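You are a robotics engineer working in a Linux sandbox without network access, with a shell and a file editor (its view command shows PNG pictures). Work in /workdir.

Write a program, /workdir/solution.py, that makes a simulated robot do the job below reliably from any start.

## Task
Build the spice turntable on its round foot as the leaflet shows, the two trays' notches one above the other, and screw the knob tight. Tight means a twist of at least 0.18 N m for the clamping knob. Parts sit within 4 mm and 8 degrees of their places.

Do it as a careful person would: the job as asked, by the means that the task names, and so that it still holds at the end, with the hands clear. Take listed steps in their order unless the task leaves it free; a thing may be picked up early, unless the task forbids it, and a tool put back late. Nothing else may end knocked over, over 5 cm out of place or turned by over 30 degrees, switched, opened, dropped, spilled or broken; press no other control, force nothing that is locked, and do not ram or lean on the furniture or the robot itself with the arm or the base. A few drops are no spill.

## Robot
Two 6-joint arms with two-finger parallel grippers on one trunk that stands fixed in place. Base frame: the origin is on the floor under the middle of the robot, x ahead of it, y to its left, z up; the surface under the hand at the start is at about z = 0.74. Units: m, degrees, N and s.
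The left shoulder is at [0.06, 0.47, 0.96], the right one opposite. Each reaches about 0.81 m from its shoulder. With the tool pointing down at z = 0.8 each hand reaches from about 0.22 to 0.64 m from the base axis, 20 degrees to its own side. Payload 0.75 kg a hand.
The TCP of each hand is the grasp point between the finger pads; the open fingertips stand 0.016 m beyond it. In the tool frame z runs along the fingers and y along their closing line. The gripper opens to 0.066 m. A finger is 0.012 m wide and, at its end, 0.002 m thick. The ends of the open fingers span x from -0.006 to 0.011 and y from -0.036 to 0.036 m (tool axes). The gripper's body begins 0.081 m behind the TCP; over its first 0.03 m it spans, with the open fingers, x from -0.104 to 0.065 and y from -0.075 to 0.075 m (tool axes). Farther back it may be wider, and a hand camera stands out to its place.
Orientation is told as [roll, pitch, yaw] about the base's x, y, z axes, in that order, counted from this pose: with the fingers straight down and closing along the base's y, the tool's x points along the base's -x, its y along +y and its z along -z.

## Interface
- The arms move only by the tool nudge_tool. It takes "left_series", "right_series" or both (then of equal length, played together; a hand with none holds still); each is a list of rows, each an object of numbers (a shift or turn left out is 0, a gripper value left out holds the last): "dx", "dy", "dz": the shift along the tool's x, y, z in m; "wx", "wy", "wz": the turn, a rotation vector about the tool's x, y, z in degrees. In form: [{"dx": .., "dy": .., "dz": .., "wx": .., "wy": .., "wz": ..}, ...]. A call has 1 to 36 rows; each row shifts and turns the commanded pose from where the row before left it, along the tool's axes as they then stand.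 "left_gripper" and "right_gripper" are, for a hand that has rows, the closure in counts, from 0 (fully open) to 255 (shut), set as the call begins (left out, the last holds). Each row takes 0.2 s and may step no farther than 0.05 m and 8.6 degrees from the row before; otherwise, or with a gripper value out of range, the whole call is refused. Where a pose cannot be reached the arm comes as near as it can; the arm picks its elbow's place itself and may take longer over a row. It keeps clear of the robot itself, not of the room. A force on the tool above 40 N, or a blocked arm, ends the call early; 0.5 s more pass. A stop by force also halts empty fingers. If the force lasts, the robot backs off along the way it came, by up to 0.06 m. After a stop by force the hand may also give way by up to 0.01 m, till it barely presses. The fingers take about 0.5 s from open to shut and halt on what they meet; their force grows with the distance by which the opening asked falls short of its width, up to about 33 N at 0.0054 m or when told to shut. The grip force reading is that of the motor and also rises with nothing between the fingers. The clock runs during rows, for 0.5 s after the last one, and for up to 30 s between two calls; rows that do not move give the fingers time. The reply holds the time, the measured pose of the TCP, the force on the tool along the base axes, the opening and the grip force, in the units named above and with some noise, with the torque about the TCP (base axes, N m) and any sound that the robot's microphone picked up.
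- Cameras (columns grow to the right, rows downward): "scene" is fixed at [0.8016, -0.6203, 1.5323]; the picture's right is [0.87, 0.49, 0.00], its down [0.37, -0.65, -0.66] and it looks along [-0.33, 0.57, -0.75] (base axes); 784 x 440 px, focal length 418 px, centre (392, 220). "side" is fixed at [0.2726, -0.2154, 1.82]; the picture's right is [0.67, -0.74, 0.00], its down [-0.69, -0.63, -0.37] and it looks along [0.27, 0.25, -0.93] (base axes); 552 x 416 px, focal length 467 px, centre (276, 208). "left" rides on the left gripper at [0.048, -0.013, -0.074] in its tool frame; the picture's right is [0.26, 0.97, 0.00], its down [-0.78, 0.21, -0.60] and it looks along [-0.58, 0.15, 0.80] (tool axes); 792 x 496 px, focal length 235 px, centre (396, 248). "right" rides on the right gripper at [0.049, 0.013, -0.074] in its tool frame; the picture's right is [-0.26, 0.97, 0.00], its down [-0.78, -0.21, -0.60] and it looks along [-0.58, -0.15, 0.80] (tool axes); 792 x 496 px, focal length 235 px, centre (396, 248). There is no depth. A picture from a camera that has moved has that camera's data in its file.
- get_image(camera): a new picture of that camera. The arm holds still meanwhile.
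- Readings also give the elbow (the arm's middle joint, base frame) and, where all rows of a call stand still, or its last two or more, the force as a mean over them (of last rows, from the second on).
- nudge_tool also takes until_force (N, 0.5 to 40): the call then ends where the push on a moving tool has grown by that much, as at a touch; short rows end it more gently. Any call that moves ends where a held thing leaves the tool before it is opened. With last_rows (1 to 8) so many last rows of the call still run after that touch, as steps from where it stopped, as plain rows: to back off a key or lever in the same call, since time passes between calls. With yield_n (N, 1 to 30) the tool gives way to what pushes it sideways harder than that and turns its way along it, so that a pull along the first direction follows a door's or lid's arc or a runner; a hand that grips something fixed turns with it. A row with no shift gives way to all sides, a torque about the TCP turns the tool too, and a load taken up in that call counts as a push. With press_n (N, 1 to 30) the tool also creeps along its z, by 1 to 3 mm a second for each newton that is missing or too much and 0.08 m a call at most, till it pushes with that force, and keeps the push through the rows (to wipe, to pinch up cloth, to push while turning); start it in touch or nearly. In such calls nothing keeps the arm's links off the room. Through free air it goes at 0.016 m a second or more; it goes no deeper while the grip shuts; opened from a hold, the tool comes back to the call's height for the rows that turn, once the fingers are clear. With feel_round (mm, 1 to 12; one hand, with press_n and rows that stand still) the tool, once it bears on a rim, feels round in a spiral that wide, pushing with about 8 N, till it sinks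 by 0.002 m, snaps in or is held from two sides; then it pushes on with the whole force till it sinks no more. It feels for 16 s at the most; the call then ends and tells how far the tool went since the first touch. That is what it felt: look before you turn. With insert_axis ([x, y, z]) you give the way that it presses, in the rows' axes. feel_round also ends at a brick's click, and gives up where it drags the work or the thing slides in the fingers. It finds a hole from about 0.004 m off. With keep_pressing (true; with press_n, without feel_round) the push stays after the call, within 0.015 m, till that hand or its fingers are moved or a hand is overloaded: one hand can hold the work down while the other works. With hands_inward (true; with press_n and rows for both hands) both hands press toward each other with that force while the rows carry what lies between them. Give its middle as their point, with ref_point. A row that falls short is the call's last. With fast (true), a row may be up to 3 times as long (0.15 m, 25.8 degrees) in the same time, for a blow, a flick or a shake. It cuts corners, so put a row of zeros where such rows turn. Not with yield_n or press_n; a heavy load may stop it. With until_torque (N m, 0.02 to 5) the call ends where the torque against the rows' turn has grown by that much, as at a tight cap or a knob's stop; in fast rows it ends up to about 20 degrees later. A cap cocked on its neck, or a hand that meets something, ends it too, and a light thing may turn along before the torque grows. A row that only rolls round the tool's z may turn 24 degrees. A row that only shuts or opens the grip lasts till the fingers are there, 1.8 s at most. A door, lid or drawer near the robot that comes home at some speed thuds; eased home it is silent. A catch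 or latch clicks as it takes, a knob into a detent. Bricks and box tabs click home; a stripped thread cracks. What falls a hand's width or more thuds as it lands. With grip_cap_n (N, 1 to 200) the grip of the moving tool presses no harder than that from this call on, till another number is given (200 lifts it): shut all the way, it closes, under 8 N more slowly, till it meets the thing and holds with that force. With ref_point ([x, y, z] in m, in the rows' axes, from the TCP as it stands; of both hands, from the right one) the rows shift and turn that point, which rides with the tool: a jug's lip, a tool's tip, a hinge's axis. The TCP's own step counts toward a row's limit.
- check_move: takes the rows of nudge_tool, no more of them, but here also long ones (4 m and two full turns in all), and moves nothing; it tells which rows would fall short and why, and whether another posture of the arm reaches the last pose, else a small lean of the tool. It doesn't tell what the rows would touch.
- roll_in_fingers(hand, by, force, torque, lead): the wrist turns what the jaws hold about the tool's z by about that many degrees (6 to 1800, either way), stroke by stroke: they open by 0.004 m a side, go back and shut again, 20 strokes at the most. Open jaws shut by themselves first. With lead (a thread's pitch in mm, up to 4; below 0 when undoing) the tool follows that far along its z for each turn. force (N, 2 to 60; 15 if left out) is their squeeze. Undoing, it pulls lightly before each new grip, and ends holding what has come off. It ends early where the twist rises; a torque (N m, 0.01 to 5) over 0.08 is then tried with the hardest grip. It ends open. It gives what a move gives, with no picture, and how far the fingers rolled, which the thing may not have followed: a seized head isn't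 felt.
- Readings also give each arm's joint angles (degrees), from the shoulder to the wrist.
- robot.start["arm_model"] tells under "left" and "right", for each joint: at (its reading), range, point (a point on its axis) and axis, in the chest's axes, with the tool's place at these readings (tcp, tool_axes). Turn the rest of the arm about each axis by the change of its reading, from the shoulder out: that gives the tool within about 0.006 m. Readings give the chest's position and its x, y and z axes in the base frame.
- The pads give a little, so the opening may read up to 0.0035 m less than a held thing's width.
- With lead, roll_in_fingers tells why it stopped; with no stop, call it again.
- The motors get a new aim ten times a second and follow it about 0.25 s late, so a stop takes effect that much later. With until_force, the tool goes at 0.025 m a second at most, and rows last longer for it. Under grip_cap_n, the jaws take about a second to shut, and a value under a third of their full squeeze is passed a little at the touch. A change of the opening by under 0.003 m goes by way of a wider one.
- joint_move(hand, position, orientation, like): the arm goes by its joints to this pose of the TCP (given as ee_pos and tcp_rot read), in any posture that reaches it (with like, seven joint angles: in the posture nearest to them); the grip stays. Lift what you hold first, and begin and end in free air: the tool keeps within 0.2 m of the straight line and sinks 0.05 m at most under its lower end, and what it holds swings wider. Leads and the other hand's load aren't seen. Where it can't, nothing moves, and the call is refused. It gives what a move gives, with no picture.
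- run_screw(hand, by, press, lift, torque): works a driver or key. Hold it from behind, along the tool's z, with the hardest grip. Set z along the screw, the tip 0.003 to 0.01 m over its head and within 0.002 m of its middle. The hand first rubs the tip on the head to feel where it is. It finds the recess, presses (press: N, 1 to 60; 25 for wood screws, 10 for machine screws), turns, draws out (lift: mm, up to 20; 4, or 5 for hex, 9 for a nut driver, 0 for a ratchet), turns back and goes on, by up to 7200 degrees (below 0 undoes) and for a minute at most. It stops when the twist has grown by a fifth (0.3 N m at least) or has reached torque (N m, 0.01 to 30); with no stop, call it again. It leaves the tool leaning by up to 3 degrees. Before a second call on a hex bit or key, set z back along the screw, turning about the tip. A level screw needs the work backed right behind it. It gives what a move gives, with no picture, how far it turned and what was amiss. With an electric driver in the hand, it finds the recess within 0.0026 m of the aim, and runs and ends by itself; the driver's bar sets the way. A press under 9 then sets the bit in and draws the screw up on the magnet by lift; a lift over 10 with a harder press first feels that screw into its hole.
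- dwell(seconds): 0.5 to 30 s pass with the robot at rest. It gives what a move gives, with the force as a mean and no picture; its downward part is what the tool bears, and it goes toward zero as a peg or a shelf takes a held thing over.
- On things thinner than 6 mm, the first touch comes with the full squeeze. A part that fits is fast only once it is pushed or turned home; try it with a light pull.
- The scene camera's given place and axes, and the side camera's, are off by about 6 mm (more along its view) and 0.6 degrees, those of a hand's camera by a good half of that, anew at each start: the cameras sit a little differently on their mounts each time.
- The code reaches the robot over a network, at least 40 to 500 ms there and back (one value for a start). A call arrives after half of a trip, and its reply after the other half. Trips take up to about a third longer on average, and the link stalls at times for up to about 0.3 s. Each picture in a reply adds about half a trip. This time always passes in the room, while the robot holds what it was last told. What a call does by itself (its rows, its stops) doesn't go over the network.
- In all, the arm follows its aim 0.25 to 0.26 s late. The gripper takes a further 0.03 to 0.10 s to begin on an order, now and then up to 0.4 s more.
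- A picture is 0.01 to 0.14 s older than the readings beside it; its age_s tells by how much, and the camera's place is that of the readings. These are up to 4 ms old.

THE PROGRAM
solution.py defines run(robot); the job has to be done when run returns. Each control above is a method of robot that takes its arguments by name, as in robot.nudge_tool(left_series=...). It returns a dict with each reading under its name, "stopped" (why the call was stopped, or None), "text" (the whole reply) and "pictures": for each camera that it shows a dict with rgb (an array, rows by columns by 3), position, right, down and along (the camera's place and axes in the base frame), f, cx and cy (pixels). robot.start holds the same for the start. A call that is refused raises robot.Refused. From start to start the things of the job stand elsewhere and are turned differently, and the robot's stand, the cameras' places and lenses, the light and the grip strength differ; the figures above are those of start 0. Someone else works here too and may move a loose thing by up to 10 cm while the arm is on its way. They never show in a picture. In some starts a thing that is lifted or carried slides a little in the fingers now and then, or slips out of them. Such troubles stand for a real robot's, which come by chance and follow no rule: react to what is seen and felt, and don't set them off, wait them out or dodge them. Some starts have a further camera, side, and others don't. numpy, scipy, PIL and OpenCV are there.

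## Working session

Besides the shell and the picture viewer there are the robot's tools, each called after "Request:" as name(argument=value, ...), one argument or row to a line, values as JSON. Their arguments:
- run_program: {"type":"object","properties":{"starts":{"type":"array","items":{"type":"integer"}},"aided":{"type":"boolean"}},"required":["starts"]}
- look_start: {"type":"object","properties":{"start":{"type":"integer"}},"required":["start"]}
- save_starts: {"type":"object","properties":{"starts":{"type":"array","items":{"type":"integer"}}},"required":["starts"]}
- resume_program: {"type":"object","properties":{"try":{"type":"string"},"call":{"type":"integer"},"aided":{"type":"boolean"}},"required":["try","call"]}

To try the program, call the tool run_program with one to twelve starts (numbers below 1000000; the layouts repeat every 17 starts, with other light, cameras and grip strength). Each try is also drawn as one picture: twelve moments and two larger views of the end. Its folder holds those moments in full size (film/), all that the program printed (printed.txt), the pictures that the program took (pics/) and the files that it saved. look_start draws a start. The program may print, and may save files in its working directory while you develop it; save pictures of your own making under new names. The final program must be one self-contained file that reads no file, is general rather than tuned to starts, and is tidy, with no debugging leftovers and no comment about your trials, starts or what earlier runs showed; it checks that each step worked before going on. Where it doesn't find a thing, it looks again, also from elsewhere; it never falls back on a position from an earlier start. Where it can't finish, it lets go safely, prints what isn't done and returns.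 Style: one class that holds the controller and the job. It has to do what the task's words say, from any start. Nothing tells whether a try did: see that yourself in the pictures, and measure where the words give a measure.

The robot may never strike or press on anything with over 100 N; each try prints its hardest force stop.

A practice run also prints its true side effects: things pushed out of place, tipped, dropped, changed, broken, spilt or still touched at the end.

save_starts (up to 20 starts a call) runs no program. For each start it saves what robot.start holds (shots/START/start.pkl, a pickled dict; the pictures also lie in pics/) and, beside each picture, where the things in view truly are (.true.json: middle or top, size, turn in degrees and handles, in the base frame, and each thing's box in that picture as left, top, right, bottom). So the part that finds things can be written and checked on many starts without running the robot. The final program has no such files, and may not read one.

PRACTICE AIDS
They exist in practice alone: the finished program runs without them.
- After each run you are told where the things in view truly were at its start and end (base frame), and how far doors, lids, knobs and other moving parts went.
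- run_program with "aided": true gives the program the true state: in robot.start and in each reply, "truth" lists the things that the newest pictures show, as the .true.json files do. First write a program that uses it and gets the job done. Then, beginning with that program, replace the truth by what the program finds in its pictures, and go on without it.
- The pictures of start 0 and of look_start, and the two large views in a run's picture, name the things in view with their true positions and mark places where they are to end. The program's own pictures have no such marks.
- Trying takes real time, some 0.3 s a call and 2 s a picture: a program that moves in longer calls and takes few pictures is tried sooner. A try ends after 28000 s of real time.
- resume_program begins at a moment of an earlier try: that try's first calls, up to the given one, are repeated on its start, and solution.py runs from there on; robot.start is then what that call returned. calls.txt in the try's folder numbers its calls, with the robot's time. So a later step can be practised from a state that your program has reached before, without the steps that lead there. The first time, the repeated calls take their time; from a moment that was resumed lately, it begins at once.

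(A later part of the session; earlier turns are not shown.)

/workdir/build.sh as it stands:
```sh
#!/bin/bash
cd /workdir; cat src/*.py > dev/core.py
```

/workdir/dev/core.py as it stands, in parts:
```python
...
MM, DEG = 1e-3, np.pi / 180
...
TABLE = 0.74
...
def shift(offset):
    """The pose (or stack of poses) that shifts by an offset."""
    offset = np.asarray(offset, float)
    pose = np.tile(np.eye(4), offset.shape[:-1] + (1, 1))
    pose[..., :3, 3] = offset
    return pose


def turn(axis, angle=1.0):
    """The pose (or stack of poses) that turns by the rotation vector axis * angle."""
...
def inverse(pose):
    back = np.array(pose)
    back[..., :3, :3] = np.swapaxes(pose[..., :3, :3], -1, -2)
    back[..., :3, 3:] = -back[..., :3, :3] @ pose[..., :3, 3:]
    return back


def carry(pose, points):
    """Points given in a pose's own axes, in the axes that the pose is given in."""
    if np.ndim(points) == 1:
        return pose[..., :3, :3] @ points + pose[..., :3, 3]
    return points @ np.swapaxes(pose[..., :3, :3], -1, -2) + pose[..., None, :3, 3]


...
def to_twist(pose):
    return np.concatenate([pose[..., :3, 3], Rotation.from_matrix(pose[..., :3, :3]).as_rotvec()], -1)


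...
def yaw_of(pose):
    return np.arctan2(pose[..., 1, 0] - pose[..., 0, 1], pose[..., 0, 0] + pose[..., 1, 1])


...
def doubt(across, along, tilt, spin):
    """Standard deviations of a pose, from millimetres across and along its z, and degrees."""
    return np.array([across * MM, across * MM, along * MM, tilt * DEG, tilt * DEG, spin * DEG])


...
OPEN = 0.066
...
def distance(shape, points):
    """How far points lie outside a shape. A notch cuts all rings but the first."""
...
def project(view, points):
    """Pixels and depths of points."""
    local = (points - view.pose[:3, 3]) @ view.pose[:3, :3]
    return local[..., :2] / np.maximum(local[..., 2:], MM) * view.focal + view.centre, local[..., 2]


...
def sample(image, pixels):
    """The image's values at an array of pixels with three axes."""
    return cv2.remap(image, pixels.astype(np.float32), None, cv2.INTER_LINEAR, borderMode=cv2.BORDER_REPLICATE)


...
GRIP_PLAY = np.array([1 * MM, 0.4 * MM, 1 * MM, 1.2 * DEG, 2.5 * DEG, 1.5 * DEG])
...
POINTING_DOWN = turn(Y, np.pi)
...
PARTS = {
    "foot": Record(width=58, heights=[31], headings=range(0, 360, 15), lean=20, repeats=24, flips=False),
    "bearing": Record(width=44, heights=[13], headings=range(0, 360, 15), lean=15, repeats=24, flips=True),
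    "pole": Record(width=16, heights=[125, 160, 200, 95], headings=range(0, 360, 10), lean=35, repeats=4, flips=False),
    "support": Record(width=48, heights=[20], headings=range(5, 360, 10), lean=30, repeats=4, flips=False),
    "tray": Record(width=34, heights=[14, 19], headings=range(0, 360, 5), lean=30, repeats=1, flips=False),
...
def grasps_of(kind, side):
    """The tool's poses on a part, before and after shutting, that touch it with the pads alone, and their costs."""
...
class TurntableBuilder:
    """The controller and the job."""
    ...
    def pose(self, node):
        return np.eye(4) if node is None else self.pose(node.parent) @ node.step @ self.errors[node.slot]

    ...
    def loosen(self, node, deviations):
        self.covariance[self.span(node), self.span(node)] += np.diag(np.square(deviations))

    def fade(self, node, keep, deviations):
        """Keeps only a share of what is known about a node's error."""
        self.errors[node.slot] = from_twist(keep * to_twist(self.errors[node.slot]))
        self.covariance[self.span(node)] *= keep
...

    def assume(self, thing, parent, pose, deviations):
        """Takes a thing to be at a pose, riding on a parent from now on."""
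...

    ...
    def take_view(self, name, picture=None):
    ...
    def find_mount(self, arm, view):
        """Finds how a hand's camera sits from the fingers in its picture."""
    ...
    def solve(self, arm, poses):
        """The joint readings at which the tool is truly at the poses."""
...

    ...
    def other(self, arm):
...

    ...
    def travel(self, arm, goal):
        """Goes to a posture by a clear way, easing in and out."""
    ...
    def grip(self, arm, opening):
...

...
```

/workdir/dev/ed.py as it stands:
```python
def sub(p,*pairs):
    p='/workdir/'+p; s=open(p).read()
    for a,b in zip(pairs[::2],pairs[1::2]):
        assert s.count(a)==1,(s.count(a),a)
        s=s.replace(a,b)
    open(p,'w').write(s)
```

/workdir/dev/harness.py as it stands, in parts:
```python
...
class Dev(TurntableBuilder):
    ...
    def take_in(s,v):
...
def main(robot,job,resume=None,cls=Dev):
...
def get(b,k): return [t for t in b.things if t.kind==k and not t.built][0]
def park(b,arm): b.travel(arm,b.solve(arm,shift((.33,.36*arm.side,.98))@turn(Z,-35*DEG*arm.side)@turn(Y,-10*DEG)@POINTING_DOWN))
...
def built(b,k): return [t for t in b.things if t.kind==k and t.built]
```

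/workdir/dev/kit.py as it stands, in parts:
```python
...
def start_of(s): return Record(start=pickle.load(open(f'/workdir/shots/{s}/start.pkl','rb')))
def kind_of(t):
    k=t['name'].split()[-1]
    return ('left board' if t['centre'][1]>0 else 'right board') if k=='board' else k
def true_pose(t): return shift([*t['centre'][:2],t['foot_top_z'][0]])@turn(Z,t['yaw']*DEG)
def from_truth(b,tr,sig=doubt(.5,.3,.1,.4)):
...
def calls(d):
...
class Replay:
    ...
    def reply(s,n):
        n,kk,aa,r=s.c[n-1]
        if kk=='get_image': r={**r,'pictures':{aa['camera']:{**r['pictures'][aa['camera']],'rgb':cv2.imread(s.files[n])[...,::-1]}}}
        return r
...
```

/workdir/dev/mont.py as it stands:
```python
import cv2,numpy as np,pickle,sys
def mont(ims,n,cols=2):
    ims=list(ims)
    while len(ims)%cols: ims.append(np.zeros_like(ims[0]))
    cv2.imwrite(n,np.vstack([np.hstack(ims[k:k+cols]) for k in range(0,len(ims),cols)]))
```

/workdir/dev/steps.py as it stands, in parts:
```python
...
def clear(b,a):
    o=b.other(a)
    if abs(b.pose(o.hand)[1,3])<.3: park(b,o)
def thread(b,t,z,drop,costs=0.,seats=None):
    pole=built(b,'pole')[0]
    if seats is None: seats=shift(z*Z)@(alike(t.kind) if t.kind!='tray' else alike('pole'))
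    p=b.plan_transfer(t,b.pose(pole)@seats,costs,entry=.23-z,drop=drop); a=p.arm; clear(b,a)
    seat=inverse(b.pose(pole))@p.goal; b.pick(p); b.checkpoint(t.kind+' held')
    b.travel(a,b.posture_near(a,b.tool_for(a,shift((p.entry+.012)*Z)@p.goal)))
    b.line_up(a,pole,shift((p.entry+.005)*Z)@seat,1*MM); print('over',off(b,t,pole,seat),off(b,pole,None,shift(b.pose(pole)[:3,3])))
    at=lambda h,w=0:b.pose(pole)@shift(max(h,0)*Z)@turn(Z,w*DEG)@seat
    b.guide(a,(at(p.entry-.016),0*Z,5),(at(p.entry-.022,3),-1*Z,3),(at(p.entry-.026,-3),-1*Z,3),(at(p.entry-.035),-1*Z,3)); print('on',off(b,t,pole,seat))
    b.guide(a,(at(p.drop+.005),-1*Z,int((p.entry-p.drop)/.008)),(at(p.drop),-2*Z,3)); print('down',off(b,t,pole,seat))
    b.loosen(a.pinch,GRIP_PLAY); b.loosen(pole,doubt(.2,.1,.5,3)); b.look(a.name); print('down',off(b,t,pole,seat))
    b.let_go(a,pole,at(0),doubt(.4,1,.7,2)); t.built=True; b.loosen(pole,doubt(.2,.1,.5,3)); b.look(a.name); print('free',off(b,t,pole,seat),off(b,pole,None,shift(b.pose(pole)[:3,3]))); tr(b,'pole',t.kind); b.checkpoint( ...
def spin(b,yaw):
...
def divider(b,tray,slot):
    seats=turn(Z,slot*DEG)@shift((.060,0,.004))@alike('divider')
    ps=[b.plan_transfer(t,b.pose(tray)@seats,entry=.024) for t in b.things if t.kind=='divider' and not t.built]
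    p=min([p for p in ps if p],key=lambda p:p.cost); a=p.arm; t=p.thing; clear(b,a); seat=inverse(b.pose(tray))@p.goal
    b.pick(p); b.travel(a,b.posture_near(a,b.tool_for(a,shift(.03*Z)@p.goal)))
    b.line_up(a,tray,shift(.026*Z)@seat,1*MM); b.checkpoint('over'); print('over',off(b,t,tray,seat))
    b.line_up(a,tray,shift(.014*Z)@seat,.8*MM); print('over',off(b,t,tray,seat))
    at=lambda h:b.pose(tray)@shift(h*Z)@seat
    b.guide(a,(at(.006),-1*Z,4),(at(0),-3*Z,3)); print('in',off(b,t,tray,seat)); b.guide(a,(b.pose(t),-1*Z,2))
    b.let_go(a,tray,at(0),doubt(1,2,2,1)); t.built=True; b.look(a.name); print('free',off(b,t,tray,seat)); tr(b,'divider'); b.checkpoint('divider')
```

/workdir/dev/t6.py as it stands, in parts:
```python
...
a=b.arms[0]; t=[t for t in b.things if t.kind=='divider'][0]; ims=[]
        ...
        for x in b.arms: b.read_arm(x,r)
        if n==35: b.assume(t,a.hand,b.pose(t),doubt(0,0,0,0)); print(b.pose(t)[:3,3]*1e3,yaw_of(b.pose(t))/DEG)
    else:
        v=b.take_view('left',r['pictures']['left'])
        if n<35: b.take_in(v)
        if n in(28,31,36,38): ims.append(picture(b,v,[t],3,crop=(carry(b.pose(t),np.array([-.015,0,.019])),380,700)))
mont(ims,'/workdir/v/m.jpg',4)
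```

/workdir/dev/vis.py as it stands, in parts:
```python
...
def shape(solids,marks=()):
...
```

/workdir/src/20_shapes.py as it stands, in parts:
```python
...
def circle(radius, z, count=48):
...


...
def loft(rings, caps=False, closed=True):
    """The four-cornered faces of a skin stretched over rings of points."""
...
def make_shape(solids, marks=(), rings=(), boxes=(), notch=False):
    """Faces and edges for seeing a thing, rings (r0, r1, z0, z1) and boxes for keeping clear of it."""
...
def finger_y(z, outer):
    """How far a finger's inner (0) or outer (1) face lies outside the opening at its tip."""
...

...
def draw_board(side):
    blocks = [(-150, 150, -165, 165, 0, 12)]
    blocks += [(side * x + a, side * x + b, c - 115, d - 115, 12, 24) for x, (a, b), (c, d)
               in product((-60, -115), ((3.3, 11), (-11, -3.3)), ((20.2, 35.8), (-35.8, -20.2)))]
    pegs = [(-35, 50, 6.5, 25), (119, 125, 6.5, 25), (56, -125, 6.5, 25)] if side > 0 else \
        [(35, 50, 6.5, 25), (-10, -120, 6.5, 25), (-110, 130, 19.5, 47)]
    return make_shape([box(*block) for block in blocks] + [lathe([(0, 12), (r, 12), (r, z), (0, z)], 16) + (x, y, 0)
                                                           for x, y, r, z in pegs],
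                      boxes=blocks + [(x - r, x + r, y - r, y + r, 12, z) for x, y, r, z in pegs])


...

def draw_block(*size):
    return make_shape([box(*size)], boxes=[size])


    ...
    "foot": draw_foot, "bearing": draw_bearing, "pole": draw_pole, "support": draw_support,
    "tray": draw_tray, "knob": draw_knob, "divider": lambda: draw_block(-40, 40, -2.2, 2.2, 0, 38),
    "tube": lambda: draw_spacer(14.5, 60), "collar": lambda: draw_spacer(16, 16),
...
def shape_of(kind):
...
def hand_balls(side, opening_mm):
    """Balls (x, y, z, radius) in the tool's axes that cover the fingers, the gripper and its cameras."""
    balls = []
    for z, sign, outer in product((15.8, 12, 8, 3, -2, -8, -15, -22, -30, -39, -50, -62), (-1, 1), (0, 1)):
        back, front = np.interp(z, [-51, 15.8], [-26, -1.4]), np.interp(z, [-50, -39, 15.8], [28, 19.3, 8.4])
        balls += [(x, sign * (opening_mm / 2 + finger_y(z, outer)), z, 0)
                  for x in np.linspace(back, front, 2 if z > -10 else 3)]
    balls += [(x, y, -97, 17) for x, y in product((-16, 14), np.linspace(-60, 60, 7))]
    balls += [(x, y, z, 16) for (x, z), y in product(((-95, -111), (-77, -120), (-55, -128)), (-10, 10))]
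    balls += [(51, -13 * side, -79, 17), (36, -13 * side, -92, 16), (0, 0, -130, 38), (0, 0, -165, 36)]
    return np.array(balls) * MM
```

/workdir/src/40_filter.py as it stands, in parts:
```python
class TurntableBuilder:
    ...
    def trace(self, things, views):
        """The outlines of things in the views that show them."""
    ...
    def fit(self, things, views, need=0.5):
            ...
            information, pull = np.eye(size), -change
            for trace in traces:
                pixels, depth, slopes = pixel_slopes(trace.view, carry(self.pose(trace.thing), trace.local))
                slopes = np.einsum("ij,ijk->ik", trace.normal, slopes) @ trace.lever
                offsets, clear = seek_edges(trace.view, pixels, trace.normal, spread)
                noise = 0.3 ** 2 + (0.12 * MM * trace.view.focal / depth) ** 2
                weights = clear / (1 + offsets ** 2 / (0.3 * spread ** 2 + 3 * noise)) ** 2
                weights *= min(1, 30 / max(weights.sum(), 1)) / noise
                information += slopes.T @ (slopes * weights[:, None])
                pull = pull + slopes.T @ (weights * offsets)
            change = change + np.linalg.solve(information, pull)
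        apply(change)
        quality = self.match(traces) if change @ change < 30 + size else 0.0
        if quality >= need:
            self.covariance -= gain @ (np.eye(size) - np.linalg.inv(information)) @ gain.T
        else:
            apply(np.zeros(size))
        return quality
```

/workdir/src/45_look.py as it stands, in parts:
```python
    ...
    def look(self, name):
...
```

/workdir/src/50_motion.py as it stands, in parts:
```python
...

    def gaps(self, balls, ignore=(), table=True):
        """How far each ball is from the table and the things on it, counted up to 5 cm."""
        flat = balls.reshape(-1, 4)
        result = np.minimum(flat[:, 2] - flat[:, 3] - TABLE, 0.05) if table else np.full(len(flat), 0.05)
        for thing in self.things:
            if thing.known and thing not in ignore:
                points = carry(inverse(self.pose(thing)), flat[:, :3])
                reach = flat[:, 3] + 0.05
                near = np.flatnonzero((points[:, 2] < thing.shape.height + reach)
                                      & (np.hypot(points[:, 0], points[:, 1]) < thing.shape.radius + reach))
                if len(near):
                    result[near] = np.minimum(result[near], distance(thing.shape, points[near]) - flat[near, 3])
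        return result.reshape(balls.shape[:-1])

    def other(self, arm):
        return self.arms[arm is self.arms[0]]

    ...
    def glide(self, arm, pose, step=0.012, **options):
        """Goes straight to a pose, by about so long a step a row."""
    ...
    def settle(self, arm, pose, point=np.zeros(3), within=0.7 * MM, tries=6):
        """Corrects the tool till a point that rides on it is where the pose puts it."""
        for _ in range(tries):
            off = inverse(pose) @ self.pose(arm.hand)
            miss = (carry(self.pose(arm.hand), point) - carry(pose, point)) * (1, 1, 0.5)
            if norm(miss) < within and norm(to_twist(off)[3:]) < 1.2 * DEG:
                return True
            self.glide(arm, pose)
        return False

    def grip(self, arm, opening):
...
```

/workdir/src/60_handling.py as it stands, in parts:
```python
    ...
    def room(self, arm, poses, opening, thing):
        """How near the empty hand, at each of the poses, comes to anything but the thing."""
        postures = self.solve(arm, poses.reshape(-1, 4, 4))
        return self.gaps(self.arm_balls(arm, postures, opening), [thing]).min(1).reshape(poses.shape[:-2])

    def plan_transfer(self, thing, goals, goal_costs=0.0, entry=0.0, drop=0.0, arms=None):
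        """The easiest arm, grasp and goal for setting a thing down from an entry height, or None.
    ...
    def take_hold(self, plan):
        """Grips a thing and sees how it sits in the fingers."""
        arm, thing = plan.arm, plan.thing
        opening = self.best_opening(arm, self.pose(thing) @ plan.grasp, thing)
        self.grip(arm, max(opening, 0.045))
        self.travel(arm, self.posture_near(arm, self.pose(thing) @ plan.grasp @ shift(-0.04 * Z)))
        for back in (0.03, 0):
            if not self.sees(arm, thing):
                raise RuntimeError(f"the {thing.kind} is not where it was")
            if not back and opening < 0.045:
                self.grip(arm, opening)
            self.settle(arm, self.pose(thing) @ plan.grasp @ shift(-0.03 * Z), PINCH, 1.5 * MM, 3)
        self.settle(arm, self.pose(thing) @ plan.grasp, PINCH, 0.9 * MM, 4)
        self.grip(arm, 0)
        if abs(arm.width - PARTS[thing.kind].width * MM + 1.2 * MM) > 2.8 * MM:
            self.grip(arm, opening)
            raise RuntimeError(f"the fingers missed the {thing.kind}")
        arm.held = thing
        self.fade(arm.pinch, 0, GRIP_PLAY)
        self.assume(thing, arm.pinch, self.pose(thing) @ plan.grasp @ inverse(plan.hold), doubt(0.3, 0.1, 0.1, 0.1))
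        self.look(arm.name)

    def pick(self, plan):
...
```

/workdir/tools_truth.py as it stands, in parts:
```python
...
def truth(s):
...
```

View /workdir/v/m.jpg

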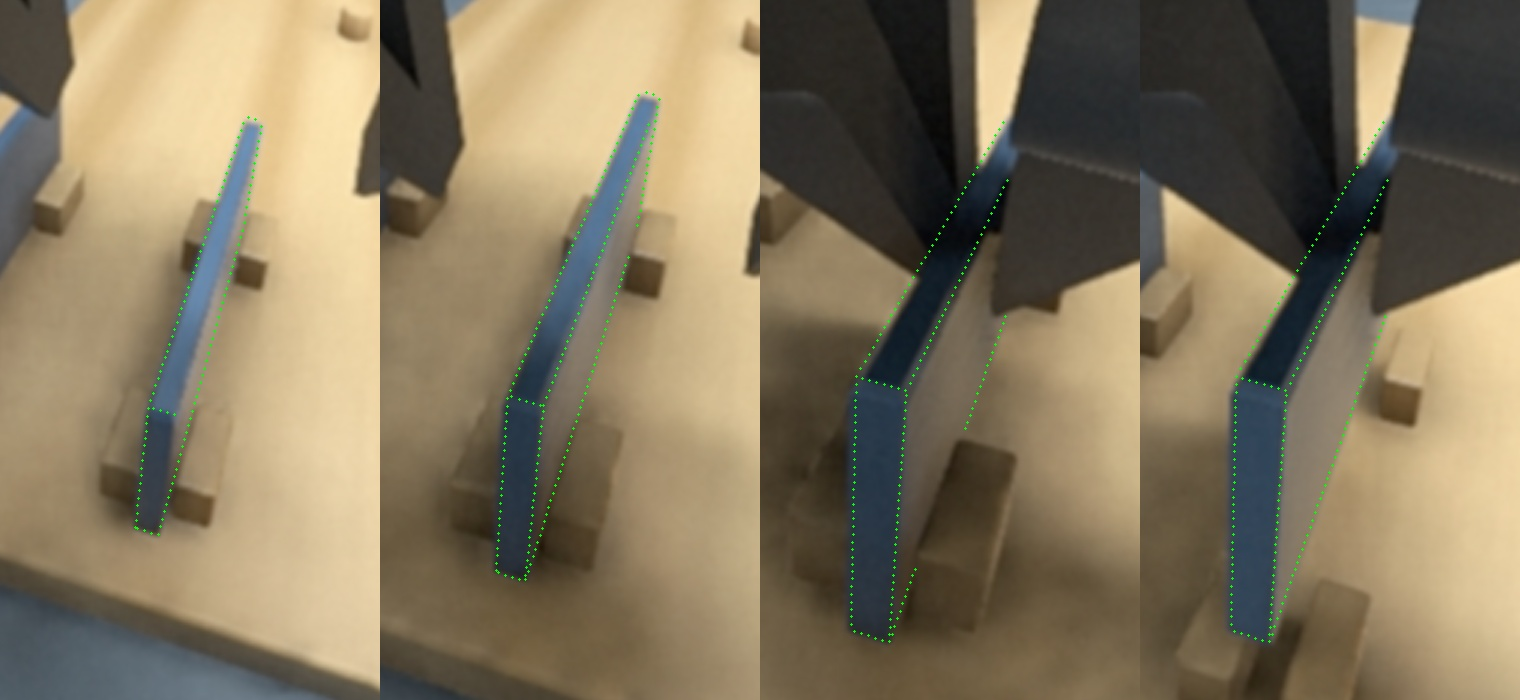

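```bash
cd /workdir && python - <<'E'
import sys; sys.path.insert(0,'dev')
from ed import sub
sub('src/20_shapes.py','''def draw_block(*size):''','''def draw_divider():
    rings = [[(sx * (40 - cut), sy * (2.5 - cut), z) for sx, sy in ((-1, -1), (1, -1), (1, 1), (-1, 1))]
             for cut, z in ((0, 0), (0, 37), (1, 38))]
    return make_shape([loft(rings, caps=True)], boxes=[(-40, 40, -2.3, 2.3, 0, 38)])


def draw_block(*size):''','lambda: draw_block(-40, 40, -2.2, 2.2, 0, 38)','draw_divider')
sub('dev/t6.py',"b.assume(t,a.hand,b.pose(t),doubt(0,0,0,0))","a.held=t; b.fade(a.pinch,0,GRIP_PLAY); b.assume(t,a.pinch,b.pose(t),doubt(0,0,0,0))","if n<35: b.take_in(v)","b.loosen(a.pinch,GRIP_PLAY*(1 if n==38 else .3)); b.take_in(v)","(28,31,36,38)","(31,36,38,46)")
E
./build.sh; export OMP_NUM_THREADS=1; python dev/t6.py
cat > dev/t7.py <<'E'
from kit import *
from tools_truth import truth
ims=[]
for s in (0,3,4,8,10,13):
    r=start_of(s); b=TurntableBuilder(r); from_truth(b,truth(s)); 
    v=b.take_in(b.take_view('scene',r.start['pictures']['scene']))
    for k in('left board','right board'):
        t=[t for t in b.things if t.kind==k][0]
        if k=='left board':
            b.find_mount(b.arms[0],b.take_view('left',r.start['pictures']['left'])); n='side' if 'side' in r.start['pictures'] else 'left'; w=b.take_in(b.take_view(n,r.start['pictures'][n]))
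        else: w=v
        g=np.mgrid[-170:170,-130:130].astype(float); P=np.dstack([g[1]*1.2,-g[0],g[0]*0+22])*MM
        im=sample(w.image,project(w,carry(b.pose(t),P))[0]).astype(np.uint8)[...,::-1].copy()
        for bx in t.shape.boxes[-3:]: c=bx.mean(1)*1e3; cv2.circle(im,(int(c[0]/1.2+130),int(170-c[1])),9,(0,255,0))
        cv2.putText(im,str(s),(3,15),0,.5,(0,0,255)); ims.append(im)
mont(ims,'/workdir/v/m2.jpg',6)
E
python dev/t7.py
```

```text
[0 0s] look left  
[0 0s] look left  
[480.29 355.95 752.26] -0.1241353754319558
[0 0s] look left divi*77 [ 1.8 -0.5 -1.3 -0.6 -0.1  0.1]
[0 0s] look left divi*85 [ 0.9 -0.9 -3.1 -0.4 -2.2  0.6]
[0 0s] look left tray+80 divi*88 [ 0.8 -1.  -3.8 -0.7 -2.6  0.7]
[0 0s] look left tray+83 divi*86 pole+84 [ 1.2 -1.1 -3.8 -0.7 -2.1  0.7]
[0 0s] look left tray+83 divi*84 pole+87 [ 1.3 -1.1 -3.8 -0.8 -1.9  0.7]
[0 0s] look left tray+84 divi*87 pole+88 [ 1.5 -1.1 -3.7 -0.6 -1.5  0.6]
```

View /workdir/v/m2.jpg

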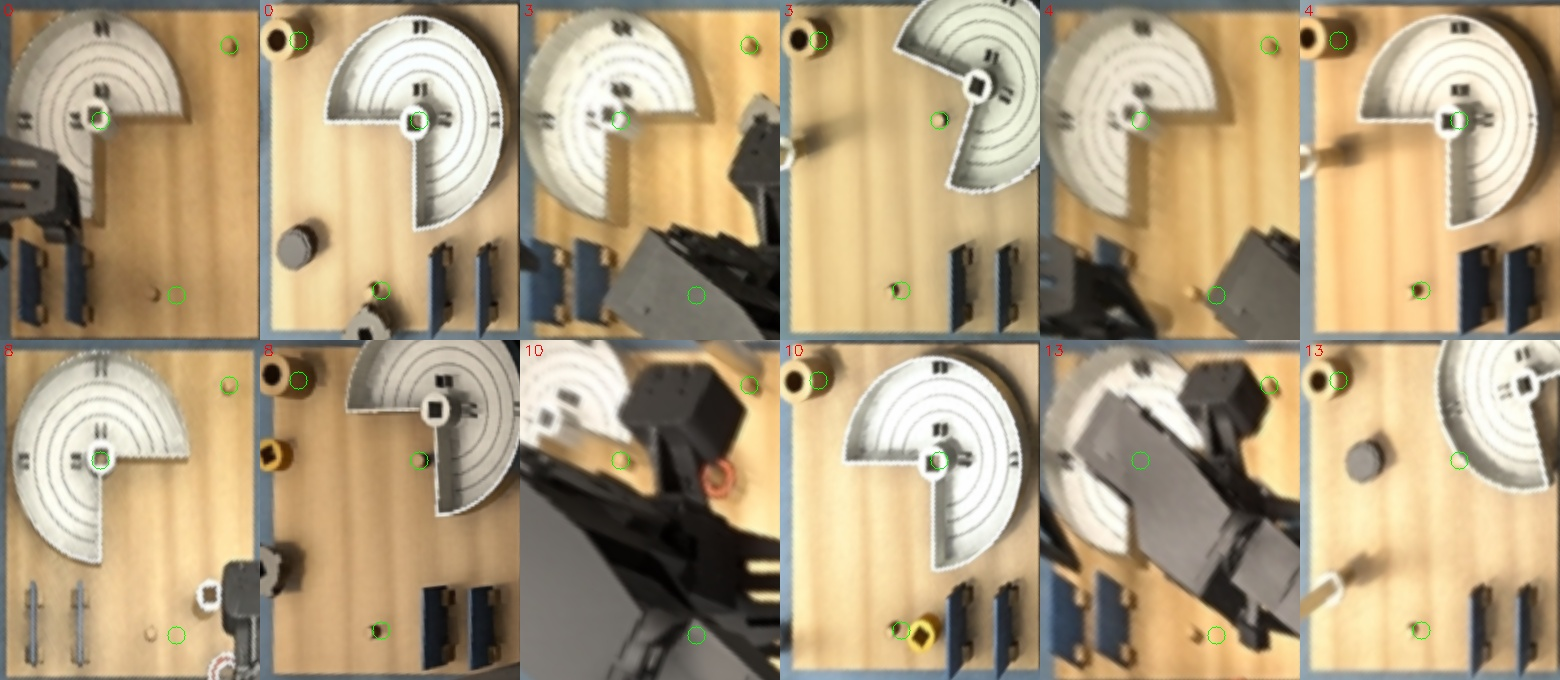

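```bash
cd /workdir && python - <<'E'
import sys; sys.path.insert(0,'dev')
from ed import sub
sub('src/20_shapes.py','(56, -125, 6.5, 25)','(28, -125, 6.5, 25)','(-10, -120, 6.5, 25), (-110, 130, 19.5, 47)','(-15, -120, 6.5, 25), (-125, 130, 19.5, 47)')
sub('src/40_filter.py','''                information += slopes.T @ (slopes * weights[:, None])
                pull = pull + slopes.T @ (weights * offsets)
''','''                # A whole outline may show a little too large or too small.
                swell = np.sum(trace.normal * (pixels - pixels.mean(0)), 1)
                swell *= np.sqrt(noise / np.mean(swell ** 2 + 1))
                weighted = slopes.T * weights
                weighted -= np.outer(weighted @ swell, weights * swell) / (1 + weights @ swell ** 2)
                information += weighted @ slopes
                pull = pull + weighted @ offsets
''')
sub('src/60_handling.py','''            self.look(arm.name)
            tool, point =''','''            self.look_with_both(arm)
            tool, point =''')
open('src/45_look.py','a').write('''
    def look_with_both(self, arm):
        """Looks with both hands, and returns the better match of each thing."""
        first, second = self.look(arm.name).matches, self.look(self.other(arm).name).matches
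        return {thing.slot: max(first.get(thing.slot, 0), second.get(thing.slot, 0)) for thing in self.things}
''')
sub('dev/steps.py','''    if abs(b.pose(o.hand)[1,3])<.3: park(b,o)
''','''    M=shift(b.pose(built(b,'foot')[0])[:3,3]+(0,.23*o.side,.22))@turn(Z,-90*DEG*o.side)@turn(Y,-30*DEG)@POINTING_DOWN
    if norm((M-b.pose(o.hand))[:3,3])>.02: b.travel(o,b.solve(o,M)); b.grip(o,OPEN)
''','(.060,0,.004)','(.0605,0,.0035)',
"b.look(a.name); print('free'","b.look_with_both(a); print('free'")
E
./build.sh; export OMP_NUM_THREADS=1; python dev/t6.py | tail -6
cat > solution.py <<'E'
import sys;sys.path.insert(0,'/workdir/dev')
from steps import *
def job(b):
    for t in b.things: t.shape=shape_of(t.kind)
    pole=built(b,'pole')[0]; low=built(b,'tray')[0]
    thread(b,get(b,'tube'),.0903,.02)
    thread(b,get(b,'support'),.1503,.02)
    k=round(yaw_of(inverse(b.pose(pole))@b.pose(low))/(np.pi/2)); up=get(b,'tray')
    thread(b,up,.1763,.02,seats=(shift(.1763*Z)@turn(Z,k*np.pi/2))[None])
    for s in (90,180): divider(b,up,s)
    thread(b,get(b,'collar'),.2003,.01)
def run(robot): main(robot,job,'/workdir/runs/020_start8/ck92.pkl')
E
cat dev/ed.py
```

```text
[0 0s] look left divi*65 [ 0.5 -0.3 -0.1 -0.6 -1.5  0.5]
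[0 0s] look left divi*68 [ 0.3 -0.5 -1.  -0.4 -2.2  0.6]
[0 0s] look left tray+81 divi*93 [ 0.3 -0.6 -1.9 -0.6 -2.7  0.6]
[0 0s] look left tray+86 divi*89 pole+86 [ 0.5 -0.8 -2.4 -0.6 -2.6  0.7]
[0 0s] look left tray+86 divi*87 pole+86 [ 0.6 -0.9 -2.8 -0.7 -2.6  0.8]
[0 0s] look left tray+83 divi*82 pole+89 [ 0.8 -1.1 -3.  -0.5 -2.4  0.8]
def sub(p,*pairs):
    p='/workdir/'+p; s=open(p).read()
    for a,b in zip(pairs[::2],pairs[1::2]):
        assert s.count(a)==1,(s.count(a),a)
        s=s.replace(a,b)
    open(p,'w').write(s)Traceback (most recent call last):
  File "<stdin>", line 23, in <module>
  File "/workdir/dev/ed.py", line 4, in sub
    assert s.count(a)==1,(s.count(a),a)
           ^^^^^^^^^^^^^
AssertionError: (2, "b.look(a.name); print('free'")
```

```bash
cd /workdir && python - <<'E'
import sys; sys.path.insert(0,'dev')
from ed import sub
sub('dev/steps.py','''    if abs(b.pose(o.hand)[1,3])<.3: park(b,o)
''','''    M=shift(b.pose(built(b,'foot')[0])[:3,3]+(0,.23*o.side,.22))@turn(Z,-90*DEG*o.side)@turn(Y,-30*DEG)@POINTING_DOWN
    if norm((M-b.pose(o.hand))[:3,3])>.02: b.travel(o,b.solve(o,M)); b.grip(o,OPEN)
''','(.060,0,.004)','(.0605,0,.0035)')
E
sed -i "s/b.look(a.name); print('free'/b.look_with_both(a); print('free'/" dev/steps.py
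```

```text
(no output)
```

Request:
resume_program(
  try="020_start8",
  call=297,
  aided=true,
)

```text
start 8: the program ran to its end; ended at 456 s after 61 calls; force stops 0; side effects: none; picture: runs/021_start8/film.png
truly, at the start (base frame, m): turntable foot middle [0.398, 0.026, 0.763], turned 14.0 degrees; ball bearing middle [0.431, 0.18, 0.76], turned -3.0 degrees; turntable pole middle [0.622, 0.055, 0.855], turned 35.0 degrees; tray support middle [0.375, 0.282, 0.753], turned 79.0 degrees; tray divider middle [0.48, 0.355, 0.771], turned 0.0 degrees; tray divider middle [0.48, 0.41, 0.771], turned 0.0 degrees; turntable tray middle [0.645, 0.33, 0.765], turned -90.0 degrees; spacer tube middle [0.502, 0.206, 0.782], turned -177.0 degrees; tray support middle [0.536, -0.132, 0.765], turned 118.0 degrees; tray divider middle [0.48, -0.335, 0.771], turned 0.0 degrees; tray divider middle [0.48, -0.39, 0.771], turned 0.0 degrees; turntable tray middle [0.694, -0.339, 0.765], turned -178.0 degrees; top collar middle [0.65, -0.134, 0.76], turned 25.0 degrees; clamping knob middle [0.387, -0.154, 0.752], turned 118.0 degrees; parts board middle [0.595, 0.295, 0.754], turned -90.0 degrees; parts board middle [0.595, -0.275, 0.764], turned -90.0 degrees
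truly, at the end (base frame, m): turntable foot middle [0.312, -0.015, 0.763], turned 12.0 degrees; turntable pole middle [0.312, -0.015, 0.877], turned 46.0 degrees; tray support middle [0.312, -0.015, 0.815], turned 46.0 degrees; tray divider middle [0.272, 0.025, 0.851], turned -45.0 degrees; tray divider middle [0.48, 0.41, 0.771], turned 0.0 degrees; turntable tray middle [0.312, -0.015, 0.841], turned 45.0 degrees; spacer tube middle [0.312, -0.015, 0.882], turned -135.0 degrees; tray support middle [0.312, -0.015, 0.925], turned -134.0 degrees; tray divider middle [0.272, -0.056, 0.851], turned 45.0 degrees; tray divider middle [0.48, -0.39, 0.771], turned 0.0 degrees; turntable tray middle [0.694, -0.339, 0.765], turned -179.0 degrees; top collar middle [0.65, -0.134, 0.76], turned 25.0 degrees; clamping knob middle [0.387, -0.154, 0.752], turned 118.0 degrees; parts board middle [0.595, 0.295, 0.754], turned -90.0 degrees; parts board middle [0.595, -0.275, 0.764], turned -90.0 degrees
```

```bash
cd /workdir; W=200 ./o | grep -v 'look.*[^]] *$' ; tail -1 runs/021*/calls.txt | cut -c1-150
```

```text
[0 0s] plan tube ('left', 0.2, 'lean', 30, 'drop', 0.0) 1.8s
[12 388s] look left tube*85 foot+68 divi+69 tray+91 pole+67 supp+72 bear+62 [-0.2 -0. 0. -0.2 0.2 -0.2]
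[14 390s] look left tube*89 foot+62 tray+86 divi+84 pole+72 divi+50 bear+62 [-0.2 -0. 0.1 -0.2 0.2 -0.1]
[14 390s] === checkpoint tube held
[16 395s] look left tray+80 tube*91 pole+60 foot+71 [-0. -0. 0. -0.3 -0.2 -0.1]
[20 398s] look left tray+85 tube*90 pole+78 foot+65 [0.2 -0.1 -0.5 -0.2 -0.2 0.]
over [-0.3 0.3 144.9 0.1 -0.1 -0.4] [0. 0. 0. 0. 0. 44.8]
[22 403s] l 14 by [0.2 0.1 -42.1] err [-0.2 0.3 0.5] 0.2 F [-0.6 -0.1 1.2] w 27.7
on [-0.6 0.9 103.3 0.2 0.3 -0.]
[23 408s] l 20 by [-0.3 0.7 -106.9] err [0.7 -1.5 3.8] 0.6 F [-0.6 -0.5 6.4] w 27.7
down [0.1 -0.1 0.2 -0. -0.1 -0.]
[24 408s] look left tray+79 divi+62 pole+66 divi+70 tube*78 [0.1 0. -0. 0.4 0.4 0.7]
down [-0.9 1.2 0.2 -0.1 -0.5 0.8]
free [0.6 0.1 -1.1 -0.3 -0.5 0.5] [0. 0. 0. 0.4 -0.1 46.1]
TRUTH [('pole', [0.312, -0.015, 0.877], 46.0, 0), ('tube', [0.312, -0.015, 0.882], -135.0, 0)]
[29 410s] === checkpoint tube
[29 410s] plan support ('right', 0.2, 'lean', 30, 'drop', 0.0) 1.1s
[41 430s] look right supp*79 [-0.1 -0.1 0. -0.3 0.3 -1.3]
[43 432s] look right supp*82 [-0.4 -0.1 0.3 -0.2 0.2 -1.4]
[43 432s] === checkpoint support held
[45 438s] look right tray+73 supp*84 divi+76 pole+71 tube+61 supp+48 foot+78 [-0.3 -0.1 0.3 -0.2 -0.3 -1.7]
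[48 440s] look right tray+72 supp*84 divi+71 pole+86 tube+68 foot+82 supp+57 [-0.4 -0.1 0.5 -0.1 -0.3 -1.7]
over [0.8 -0. 85.5 0.1 -0.1 -0.1] [0. 0. 0. 0.2 0.1 45.6]
[54 448s] r 14 by [-0.8 -0.5 -42.5] err [-0.3 -0.1 1.3] 0.1 F [0.6 1.6 0.8] w 46.6
on [-0.4 -0.8 44.3 -0.1 0.1 0.]
[55 452s] r 12 by [-0.3 -0.5 -47.6] err [1.2 1.2 2.1] 0.3 F [-0.2 1.8 1.3] w 46.6
down [0.4 -0.1 -1.2 -0.2 0.2 0.2]
[56 452s] look right tray+74 supp*81 divi+62 pole+72 divi+66 tube+79 foot+86 supp+56 [-0.5 -0.2 0.9 0.1 -0.4 -1.6]
down [0. 0.2 -0.3 0.9 0.1 0.1]
free [-0.1 0.2 -0.9 -0. -0. 0.7] [0. 0. 0. -0.1 0.2 45.6]
TRUTH [('pole', [0.312, -0.015, 0.877], 46.0, 0), ('support', [0.312, -0.015, 0.815], 46.0, 0), ('support', [0.312, -0.015, 0.925], -134.0, 0)]
[61 455s] === checkpoint support
[61 455s] plan tray None 9.4s
Traceback (most recent call last):
 File "/workdir/dev/harness.py", line 38, in main
 job(b)
 ~~~^^^
 File "solution.py", line 9, in job
 thread(b,up,.1763,.02,seats=(shift(.1763*Z)@turn(Z,k*np.pi/2))[None])
 ~~~~~~^^^^^^^^^^^^^^^^^^^^^^^^^^^^^^^^^^^^^^^^^^^^^^^^^^^^^^^^^^^^^^^
 File "/workdir/dev/steps.py", line 9, in thread
 p=b.plan_transfer(t,b.pose(pole)@seats,costs,entry=.23-z,drop=drop); a=p.arm; clear(b,a)
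 ^^^^^
AttributeError: 'NoneType' object has no attribute 'arm'
real 107 cpu 22
358 456.2 s get_image
```

```bash
cd /workdir && python - <<'E'
import sys; sys.path.insert(0,'dev')
from ed import sub
s=open('src/50_motion.py').read()
a=s.index('    def gaps('); b=s.index('    def other(')
s=s[:a]+'''    def gaps(self, balls, ignore=(), most=0.03):
        """How far each ball is from the table and the things on it, counted up to a limit."""
        x, y, z, radii = np.ascontiguousarray(balls.reshape(-1, 4).T)
        result = np.minimum(z - radii - TABLE, most)
        for thing in self.things:
            if thing.known and thing not in ignore:
                pose = self.pose(thing)
                corners, reach = carry(pose, thing.shape.points), radii + most + 5 * MM
                low, high = corners.min(0), corners.max(0)
                near = np.flatnonzero((z - reach < max(high[2], pose[2, 3] + thing.shape.height)) & (x + reach > low[0])
                                      & (x - reach < high[0]) & (y + reach > low[1]) & (y - reach < high[1]))
                if len(near):
                    points = carry(inverse(pose), np.c_[x[near], y[near], z[near]])
                    result[near] = np.minimum(result[near], distance(thing.shape, points) - radii[near])
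        return result.reshape(balls.shape[:-1])

'''+s[b:]
open('src/50_motion.py','w').write(s)
sub('src/60_handling.py',"opening), [thing]).min(1)","opening), [thing], 0.015).min(1)")
E
./build.sh; cat > solution.py <<'E'
import sys;sys.path.insert(0,'/workdir/dev')
from steps import *
def job(b):
    pole=built(b,'pole')[0]; low=built(b,'tray')[0]
    k=round(yaw_of(inverse(b.pose(pole))@b.pose(low))/(np.pi/2)); up=get(b,'tray'); seat=shift(.1763*Z)@turn(Z,k*np.pi/2)
    sp=np.arange(-12,12)*15*DEG; p=b.plan_transfer(up,b.pose(pole)@turn(Z,sp)@seat,np.abs(sp)*.1,entry=.054,drop=.01); spin(b,yaw_of(p.goal))
    thread(b,up,.1763,.02,seats=seat[None]); spin(b,45*DEG)
    for s in (90,180): divider(b,up,s)
    thread(b,get(b,'collar'),.2003,.01)
def run(robot): main(robot,job,'/workdir/runs/021_start8/ck61.pkl')
E
```

```text
(no output)
```

Request:
resume_program(
  try="021_start8",
  call=358,
  aided=true,
)

```text
start 8: the program ran to its end; ended at 503 s after 32 calls; force stops 0; side effects: sc tray2 is still touched; picture: runs/022_start8/film.png
truly, at the start (base frame, m): turntable foot middle [0.398, 0.026, 0.763], turned 14.0 degrees; ball bearing middle [0.431, 0.18, 0.76], turned -3.0 degrees; turntable pole middle [0.622, 0.055, 0.855], turned 35.0 degrees; tray support middle [0.375, 0.282, 0.753], turned 79.0 degrees; tray divider middle [0.48, 0.355, 0.771], turned 0.0 degrees; tray divider middle [0.48, 0.41, 0.771], turned 0.0 degrees; turntable tray middle [0.645, 0.33, 0.765], turned -90.0 degrees; spacer tube middle [0.502, 0.206, 0.782], turned -177.0 degrees; tray support middle [0.536, -0.132, 0.765], turned 118.0 degrees; tray divider middle [0.48, -0.335, 0.771], turned 0.0 degrees; tray divider middle [0.48,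 -0.39, 0.771], turned 0.0 degrees; turntable tray middle [0.694, -0.339, 0.765], turned -178.0 degrees; top collar middle [0.65, -0.134, 0.76], turned 25.0 degrees; clamping knob middle [0.387, -0.154, 0.752], turned 118.0 degrees; parts board middle [0.595, 0.295, 0.754], turned -90.0 degrees; parts board middle [0.595, -0.275, 0.764], turned -90.0 degrees
truly, at the end (base frame, m): turntable foot middle [0.312, -0.015, 0.763], turned 12.0 degrees; turntable pole middle [0.312, -0.015, 0.877], turned -59.0 degrees; tray divider middle [0.361, 0.014, 0.851], turned -149.0 degrees; tray divider middle [0.48, 0.41, 0.771], turned 0.0 degrees; turntable tray middle [0.312, -0.016, 0.841], turned -59.0 degrees; spacer tube middle [0.312, -0.015, 0.882], turned 120.0 degrees; tray support middle [0.312, -0.015, 0.925], turned 121.0 degrees; tray divider middle [0.283, 0.033, 0.851], turned -59.0 degrees; tray divider middle [0.48, -0.39, 0.771], turned 0.0 degrees; turntable tray middle [0.716, -0.357, 0.765], turned -177.0 degrees; top collar middle [0.65, -0.134, 0.76], turned 25.0 degrees; clamping knob middle [0.387, -0.154, 0.752], turned 118.0 degrees; parts board middle [0.595, -0.275, 0.764], turned -90.0 degrees; parts board middle [0.595, 0.295, 0.754], turned -90.0 degrees; leaflet middle [0.874, 0.01, 0.873], turned -90.0 degrees
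```

```bash
cd /workdir; W=200 ./o | awk '!/ look /{print} / look .*divi\*/{sub(/look (left|right).*divi\*/,"divi*"); sub(/ [a-z]+\+?[0-9]+.*\[/," ["); print}' ; tail -1 runs/022*/calls.txt | cut -c1-150
```

```text
[0 0s] plan tray ('right', 0.9, 'lean', 30, 'drop', 0.0) 8.3s
spin right 0.9589101265138318 -104.70615319508383 160.0
[11 478s] r 6 by [-0.8 -0.2 0.] err [-0.5 0.1 -0.3] 0.2 F [3. 3.3 2.3] w 15.4
[0.09, 0.1, 0.05]
[13 480s] r 6 by [-0.6 0.6 0.] err [1.1 -0.4 -0.3] 0.3 F [1.7 3.4 0.7] w 15.4
[0.24, -0.12, 0.03]
[15 483s] r 6 by [-0.7 0.4 0.] err [0.4 -0.7 -0.1] 0.3 F [-0.9 -1.9 -0.6] w 15.4
[0.13, -0.13, 0.02]
-59.36586187532179
TRUTH [('foot', [0.312, -0.015, 0.763], 12.0, 0), ('bearing', [0.312, -0.015, 0.788], -78.0, 0), ('pole', [0.312, -0.015, 0.877], -59.0, 0), ('tray', [0.312, -0.016, 0.841], -59.0, 0), ('tray', [0.694
[20 486s] === checkpoint spun
[20 486s] plan tray ('right', 0.7, 'lean', 30, 'drop', 0.0) 0.1s
Traceback (most recent call last):
 File "/workdir/dev/harness.py", line 38, in main
 job(b)
 ~~~^^^
 File "solution.py", line 7, in job
 thread(b,up,.1763,.02,seats=seat[None]); spin(b,45*DEG)
 ~~~~~~^^^^^^^^^^^^^^^^^^^^^^^^^^^^^^^^^
 File "/workdir/dev/steps.py", line 10, in thread
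 seat=inverse(b.pose(pole))@p.goal; b.pick(p); b.checkpoint(t.kind+' held')
 ~~~~~~^^^
 File "/workdir/dev/core.py", line 1080, in pick
 self.take_hold(plan)
 ~~~~~~~~~~~~~~^^^^^^
 File "/workdir/dev/core.py", line 1072, in take_hold
 raise RuntimeError(f"the fingers missed the {thing.kind}")
RuntimeError: the fingers missed the tray
real 59 cpu 13
390 503.4 s nudge_tool
```

```bash
cd /workdir && W=200 ./o | grep look | tail -4; ls runs/022*/o*.jpg | tail -3; python - <<'E'
import sys; sys.path.insert(0,'/workdir/dev')
from kit import *
for n,k,a,r in calls('022')[20:]:
    if k=='get_image': print(n,[(t['centre'],t['yaw']) for t in r['truth'] if t['name'].endswith('tray') and t['centre'][0]>.5])
    else: print(n,len(a['right_series']),r['right_ee_pos'],r['right_force'],r['right_width'],r['right_joint angles'])
E
./m 022 $(ls runs/022*/o*.jpg | tail -2 | sed 's/.*o0*//; s/.jpg//')
```

```text
[10 475s] look right tray+67 divi+72 supp+75 pole*73 foot+83 tube+82 supp+52 bear+0 [-0.1 -0. 0. -0.1 0.2 -0.1]
[19 486s] look right tray+71 divi+66 supp+74 pole+57 foot+72 supp+51 tube+59 
[23 494s] look right 
[26 497s] look right 
runs/022_start8/o0019.jpg
runs/022_start8/o0023.jpg
runs/022_start8/o0026.jpg
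21 1 [0.2952, -0.0221, 1.0014] [0.5, -0.5, -1.5] 0.0554 [66.0, 18.0, 0.0, 79.2, -10.4, 66.1, 41.9]
22 24 [0.6564, -0.3406, 0.8504] [-0.7, -0.2, 1.9] 0.0554 [13.7, 40.1, 0.0, 75.4, -7.9, 34.5, 21.8]
23 [([0.694, -0.339, 0.765], -179.0)]
24 4 [0.6745, -0.3403, 0.8131] [-3.8, -1.2, 0.3] 0.0554 [13.4, 46.9, 0.0, 70.2, -8.7, 32.7, 22.5]
25 1 [0.6747, -0.3415, 0.8101] [1.3, -0.2, 0.3] 0.0554 [13.3, 47.0, 0.0, 70.9, -8.9, 31.4, 22.5]
26 [([0.694, -0.339, 0.765], -179.0)]
27 3 [0.6933, -0.34, 0.794] [-5.7, -1.4, 6.1] 0.0554 [13.0, 52.0, 0.0, 64.7, -8.6, 31.8, 21.7]
28 1 [0.6944, -0.3404, 0.7936] [-1.7, 0.4, 8.9] 0.0555 [13.0, 52.2, 0.0, 64.5, -9.2, 31.5, 22.3]
29 1 [0.6945, -0.3404, 0.7934] [-5.0, -0.9, 13.9] 0.0554 [13.0, 52.2, 0.0, 64.4, -8.9, 31.6, 22.1]
30 1 [0.6949, -0.3405, 0.7932] [-4.2, -0.4, 17.0] 0.0554 [12.9, 52.3, 0.0, 64.4, -8.5, 31.4, 21.7]
31 1 [0.6889, -0.3443, 0.7766] [-1.2, -0.2, 9.3] 0.0029 [12.8, 53.4, 0.0, 65.0, -9.0, 31.6, 21.9]
32 1 [0.6866, -0.3388, 0.776] [-1.2, 2.2, 8.0] 0.0557 [13.3, 53.5, 0.0, 64.8, -9.1, 32.1, 21.4]
```

View /workdir/v/m.jpg

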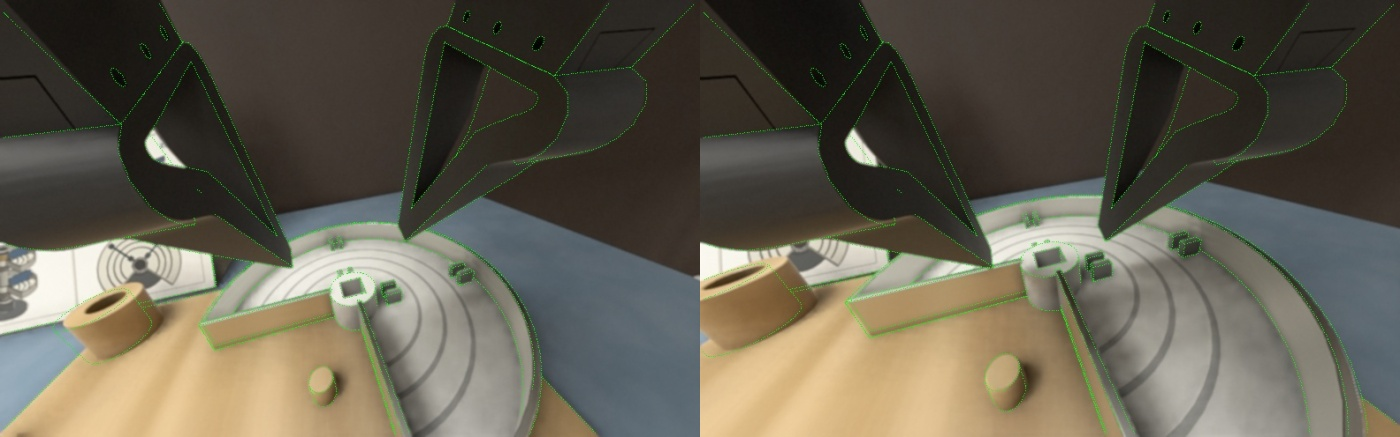

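```bash
cd /workdir && python - <<'E'
import sys; sys.path.insert(0,'dev')
from ed import sub
sub('src/20_shapes.py','(-125, 130, 19.5, 47)','(-120, 130, 19.5, 47)','''        balls += [(x, sign * (opening_mm / 2 + finger_y(z, outer)), z, 0)
                  for x in np.linspace(back, front, 2 if z > -10 else 3)]''','''        balls += [(x, sign * (opening_mm / 2 + finger_y(z, outer)), z, 0) for x in np.linspace(back, front, 3 + outer)]''')
sub('src/50_motion.py','''        for _ in range(tries):
            off = inverse(pose) @ self.pose(arm.hand)
            miss = (carry(self.pose(arm.hand), point) - carry(pose, point)) * (1, 1, 0.5)
            if norm(miss) < within and norm(to_twist(off)[3:]) < 1.2 * DEG:
                return True
            self.glide(arm, pose)
        return False
''','''        bias, misses = arm.bias, []
        while True:
            misses.append((carry(self.pose(arm.hand), point) - carry(pose, point)) * (1, 1, 0.5))
            if norm(misses[-1]) < within and norm(to_twist(inverse(pose) @ self.pose(arm.hand))[3:]) < 1.2 * DEG:
                return True
            if len(misses) > 2 and norm(misses[-1]) > max(2.5 * MM, 3 * norm(misses[-1] - misses[-2])):
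                arm.bias = bias
                raise RuntimeError(f"the {arm.name} hand has met something")
            if len(misses) > tries:
                return False
            self.glide(arm, pose)
''')
E
./build.sh; cat > dev/t8.py <<'E'
from kit import *
for k in PARTS:
    t=time.time(); g,h,c=grasps_of(k,1); lean=np.round(np.arctan2(-g[:,2,0],-g[:,2,2])/DEG); hd=np.round(np.arctan2(-g[:,0,1],g[:,1,1])/DEG)%360
    print(k,len(g),f'{time.time()-t:.1f}s',sorted(set(hd[lean==30].astype(int).tolist())) if k in('tray','support') else '',lean.min(),lean.max())
E
export OMP_NUM_THREADS=1; python dev/t8.py
```

```text
foot 528 0.2s  -60.0 80.0
bearing 1056 0.1s  -180.0 170.0
pole 1988 1.4s  -60.0 80.0
support 176 0.3s [35, 45, 55, 125, 135, 145, 215, 225, 235, 305, 315, 325] -60.0 80.0
tray 516 4.0s [40, 45, 50, 55, 60, 65, 135, 205, 210, 215, 220, 225, 230, 300, 305, 310, 315, 320, 325, 330] -60.0 45.0
divider 88 0.0s  -180.0 170.0
tube 3168 0.2s  -180.0 170.0
collar 1584 0.1s  -180.0 170.0
knob 528 0.1s  -60.0 80.0
```

Request:
resume_program(
  try="021_start8",
  call=358,
  aided=true,
)

```text
start 8: the program ran to its end; ended at 527 s after 48 calls; force stops 0; side effects: none; picture: runs/023_start8/film.png
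truly, at the start (base frame, m): turntable foot middle [0.398, 0.026, 0.763], turned 14.0 degrees; ball bearing middle [0.431, 0.18, 0.76], turned -3.0 degrees; turntable pole middle [0.622, 0.055, 0.855], turned 35.0 degrees; tray support middle [0.375, 0.282, 0.753], turned 79.0 degrees; tray divider middle [0.48, 0.355, 0.771], turned 0.0 degrees; tray divider middle [0.48, 0.41, 0.771], turned 0.0 degrees; turntable tray middle [0.645, 0.33, 0.765], turned -90.0 degrees; spacer tube middle [0.502, 0.206, 0.782], turned -177.0 degrees; tray support middle [0.536, -0.132, 0.765], turned 118.0 degrees; tray divider middle [0.48, -0.335, 0.771], turned 0.0 degrees; tray divider middle [0.48, -0.39, 0.771], turned 0.0 degrees; turntable tray middle [0.694, -0.339, 0.765], turned -178.0 degrees; top collar middle [0.65, -0.134, 0.76], turned 25.0 degrees; clamping knob middle [0.387, -0.154, 0.752], turned 118.0 degrees; parts board middle [0.595, 0.295, 0.754], turned -90.0 degrees; parts board middle [0.595, -0.275, 0.764], turned -90.0 degrees
truly, at the end (base frame, m): turntable foot middle [0.312, -0.015, 0.763], turned 12.0 degrees; turntable pole middle [0.313, -0.013, 0.877], turned -74.0 degrees; tray divider middle [0.367, 0.001, 0.85], turned -164.0 degrees; tray divider middle [0.48, 0.41, 0.771], turned 0.0 degrees; turntable tray middle [0.313, -0.014, 0.841], turned -74.0 degrees; spacer tube middle [0.313, -0.013, 0.882], turned 105.0 degrees; tray support middle [0.314, -0.013, 0.925], turned 106.0 degrees; tray divider middle [0.298, 0.041, 0.851], turned -74.0 degrees; tray divider middle [0.48, -0.39, 0.771], turned 0.0 degrees; turntable tray middle [0.314, -0.012, 0.951], turned -74.0 degrees; top collar middle [0.65, -0.134, 0.76], turned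 25.0 degrees; clamping knob middle [0.387, -0.154, 0.752], turned 118.0 degrees; parts board middle [0.595, 0.295, 0.754], turned -90.0 degrees; parts board middle [0.595, -0.275, 0.764], turned -90.0 degrees
```

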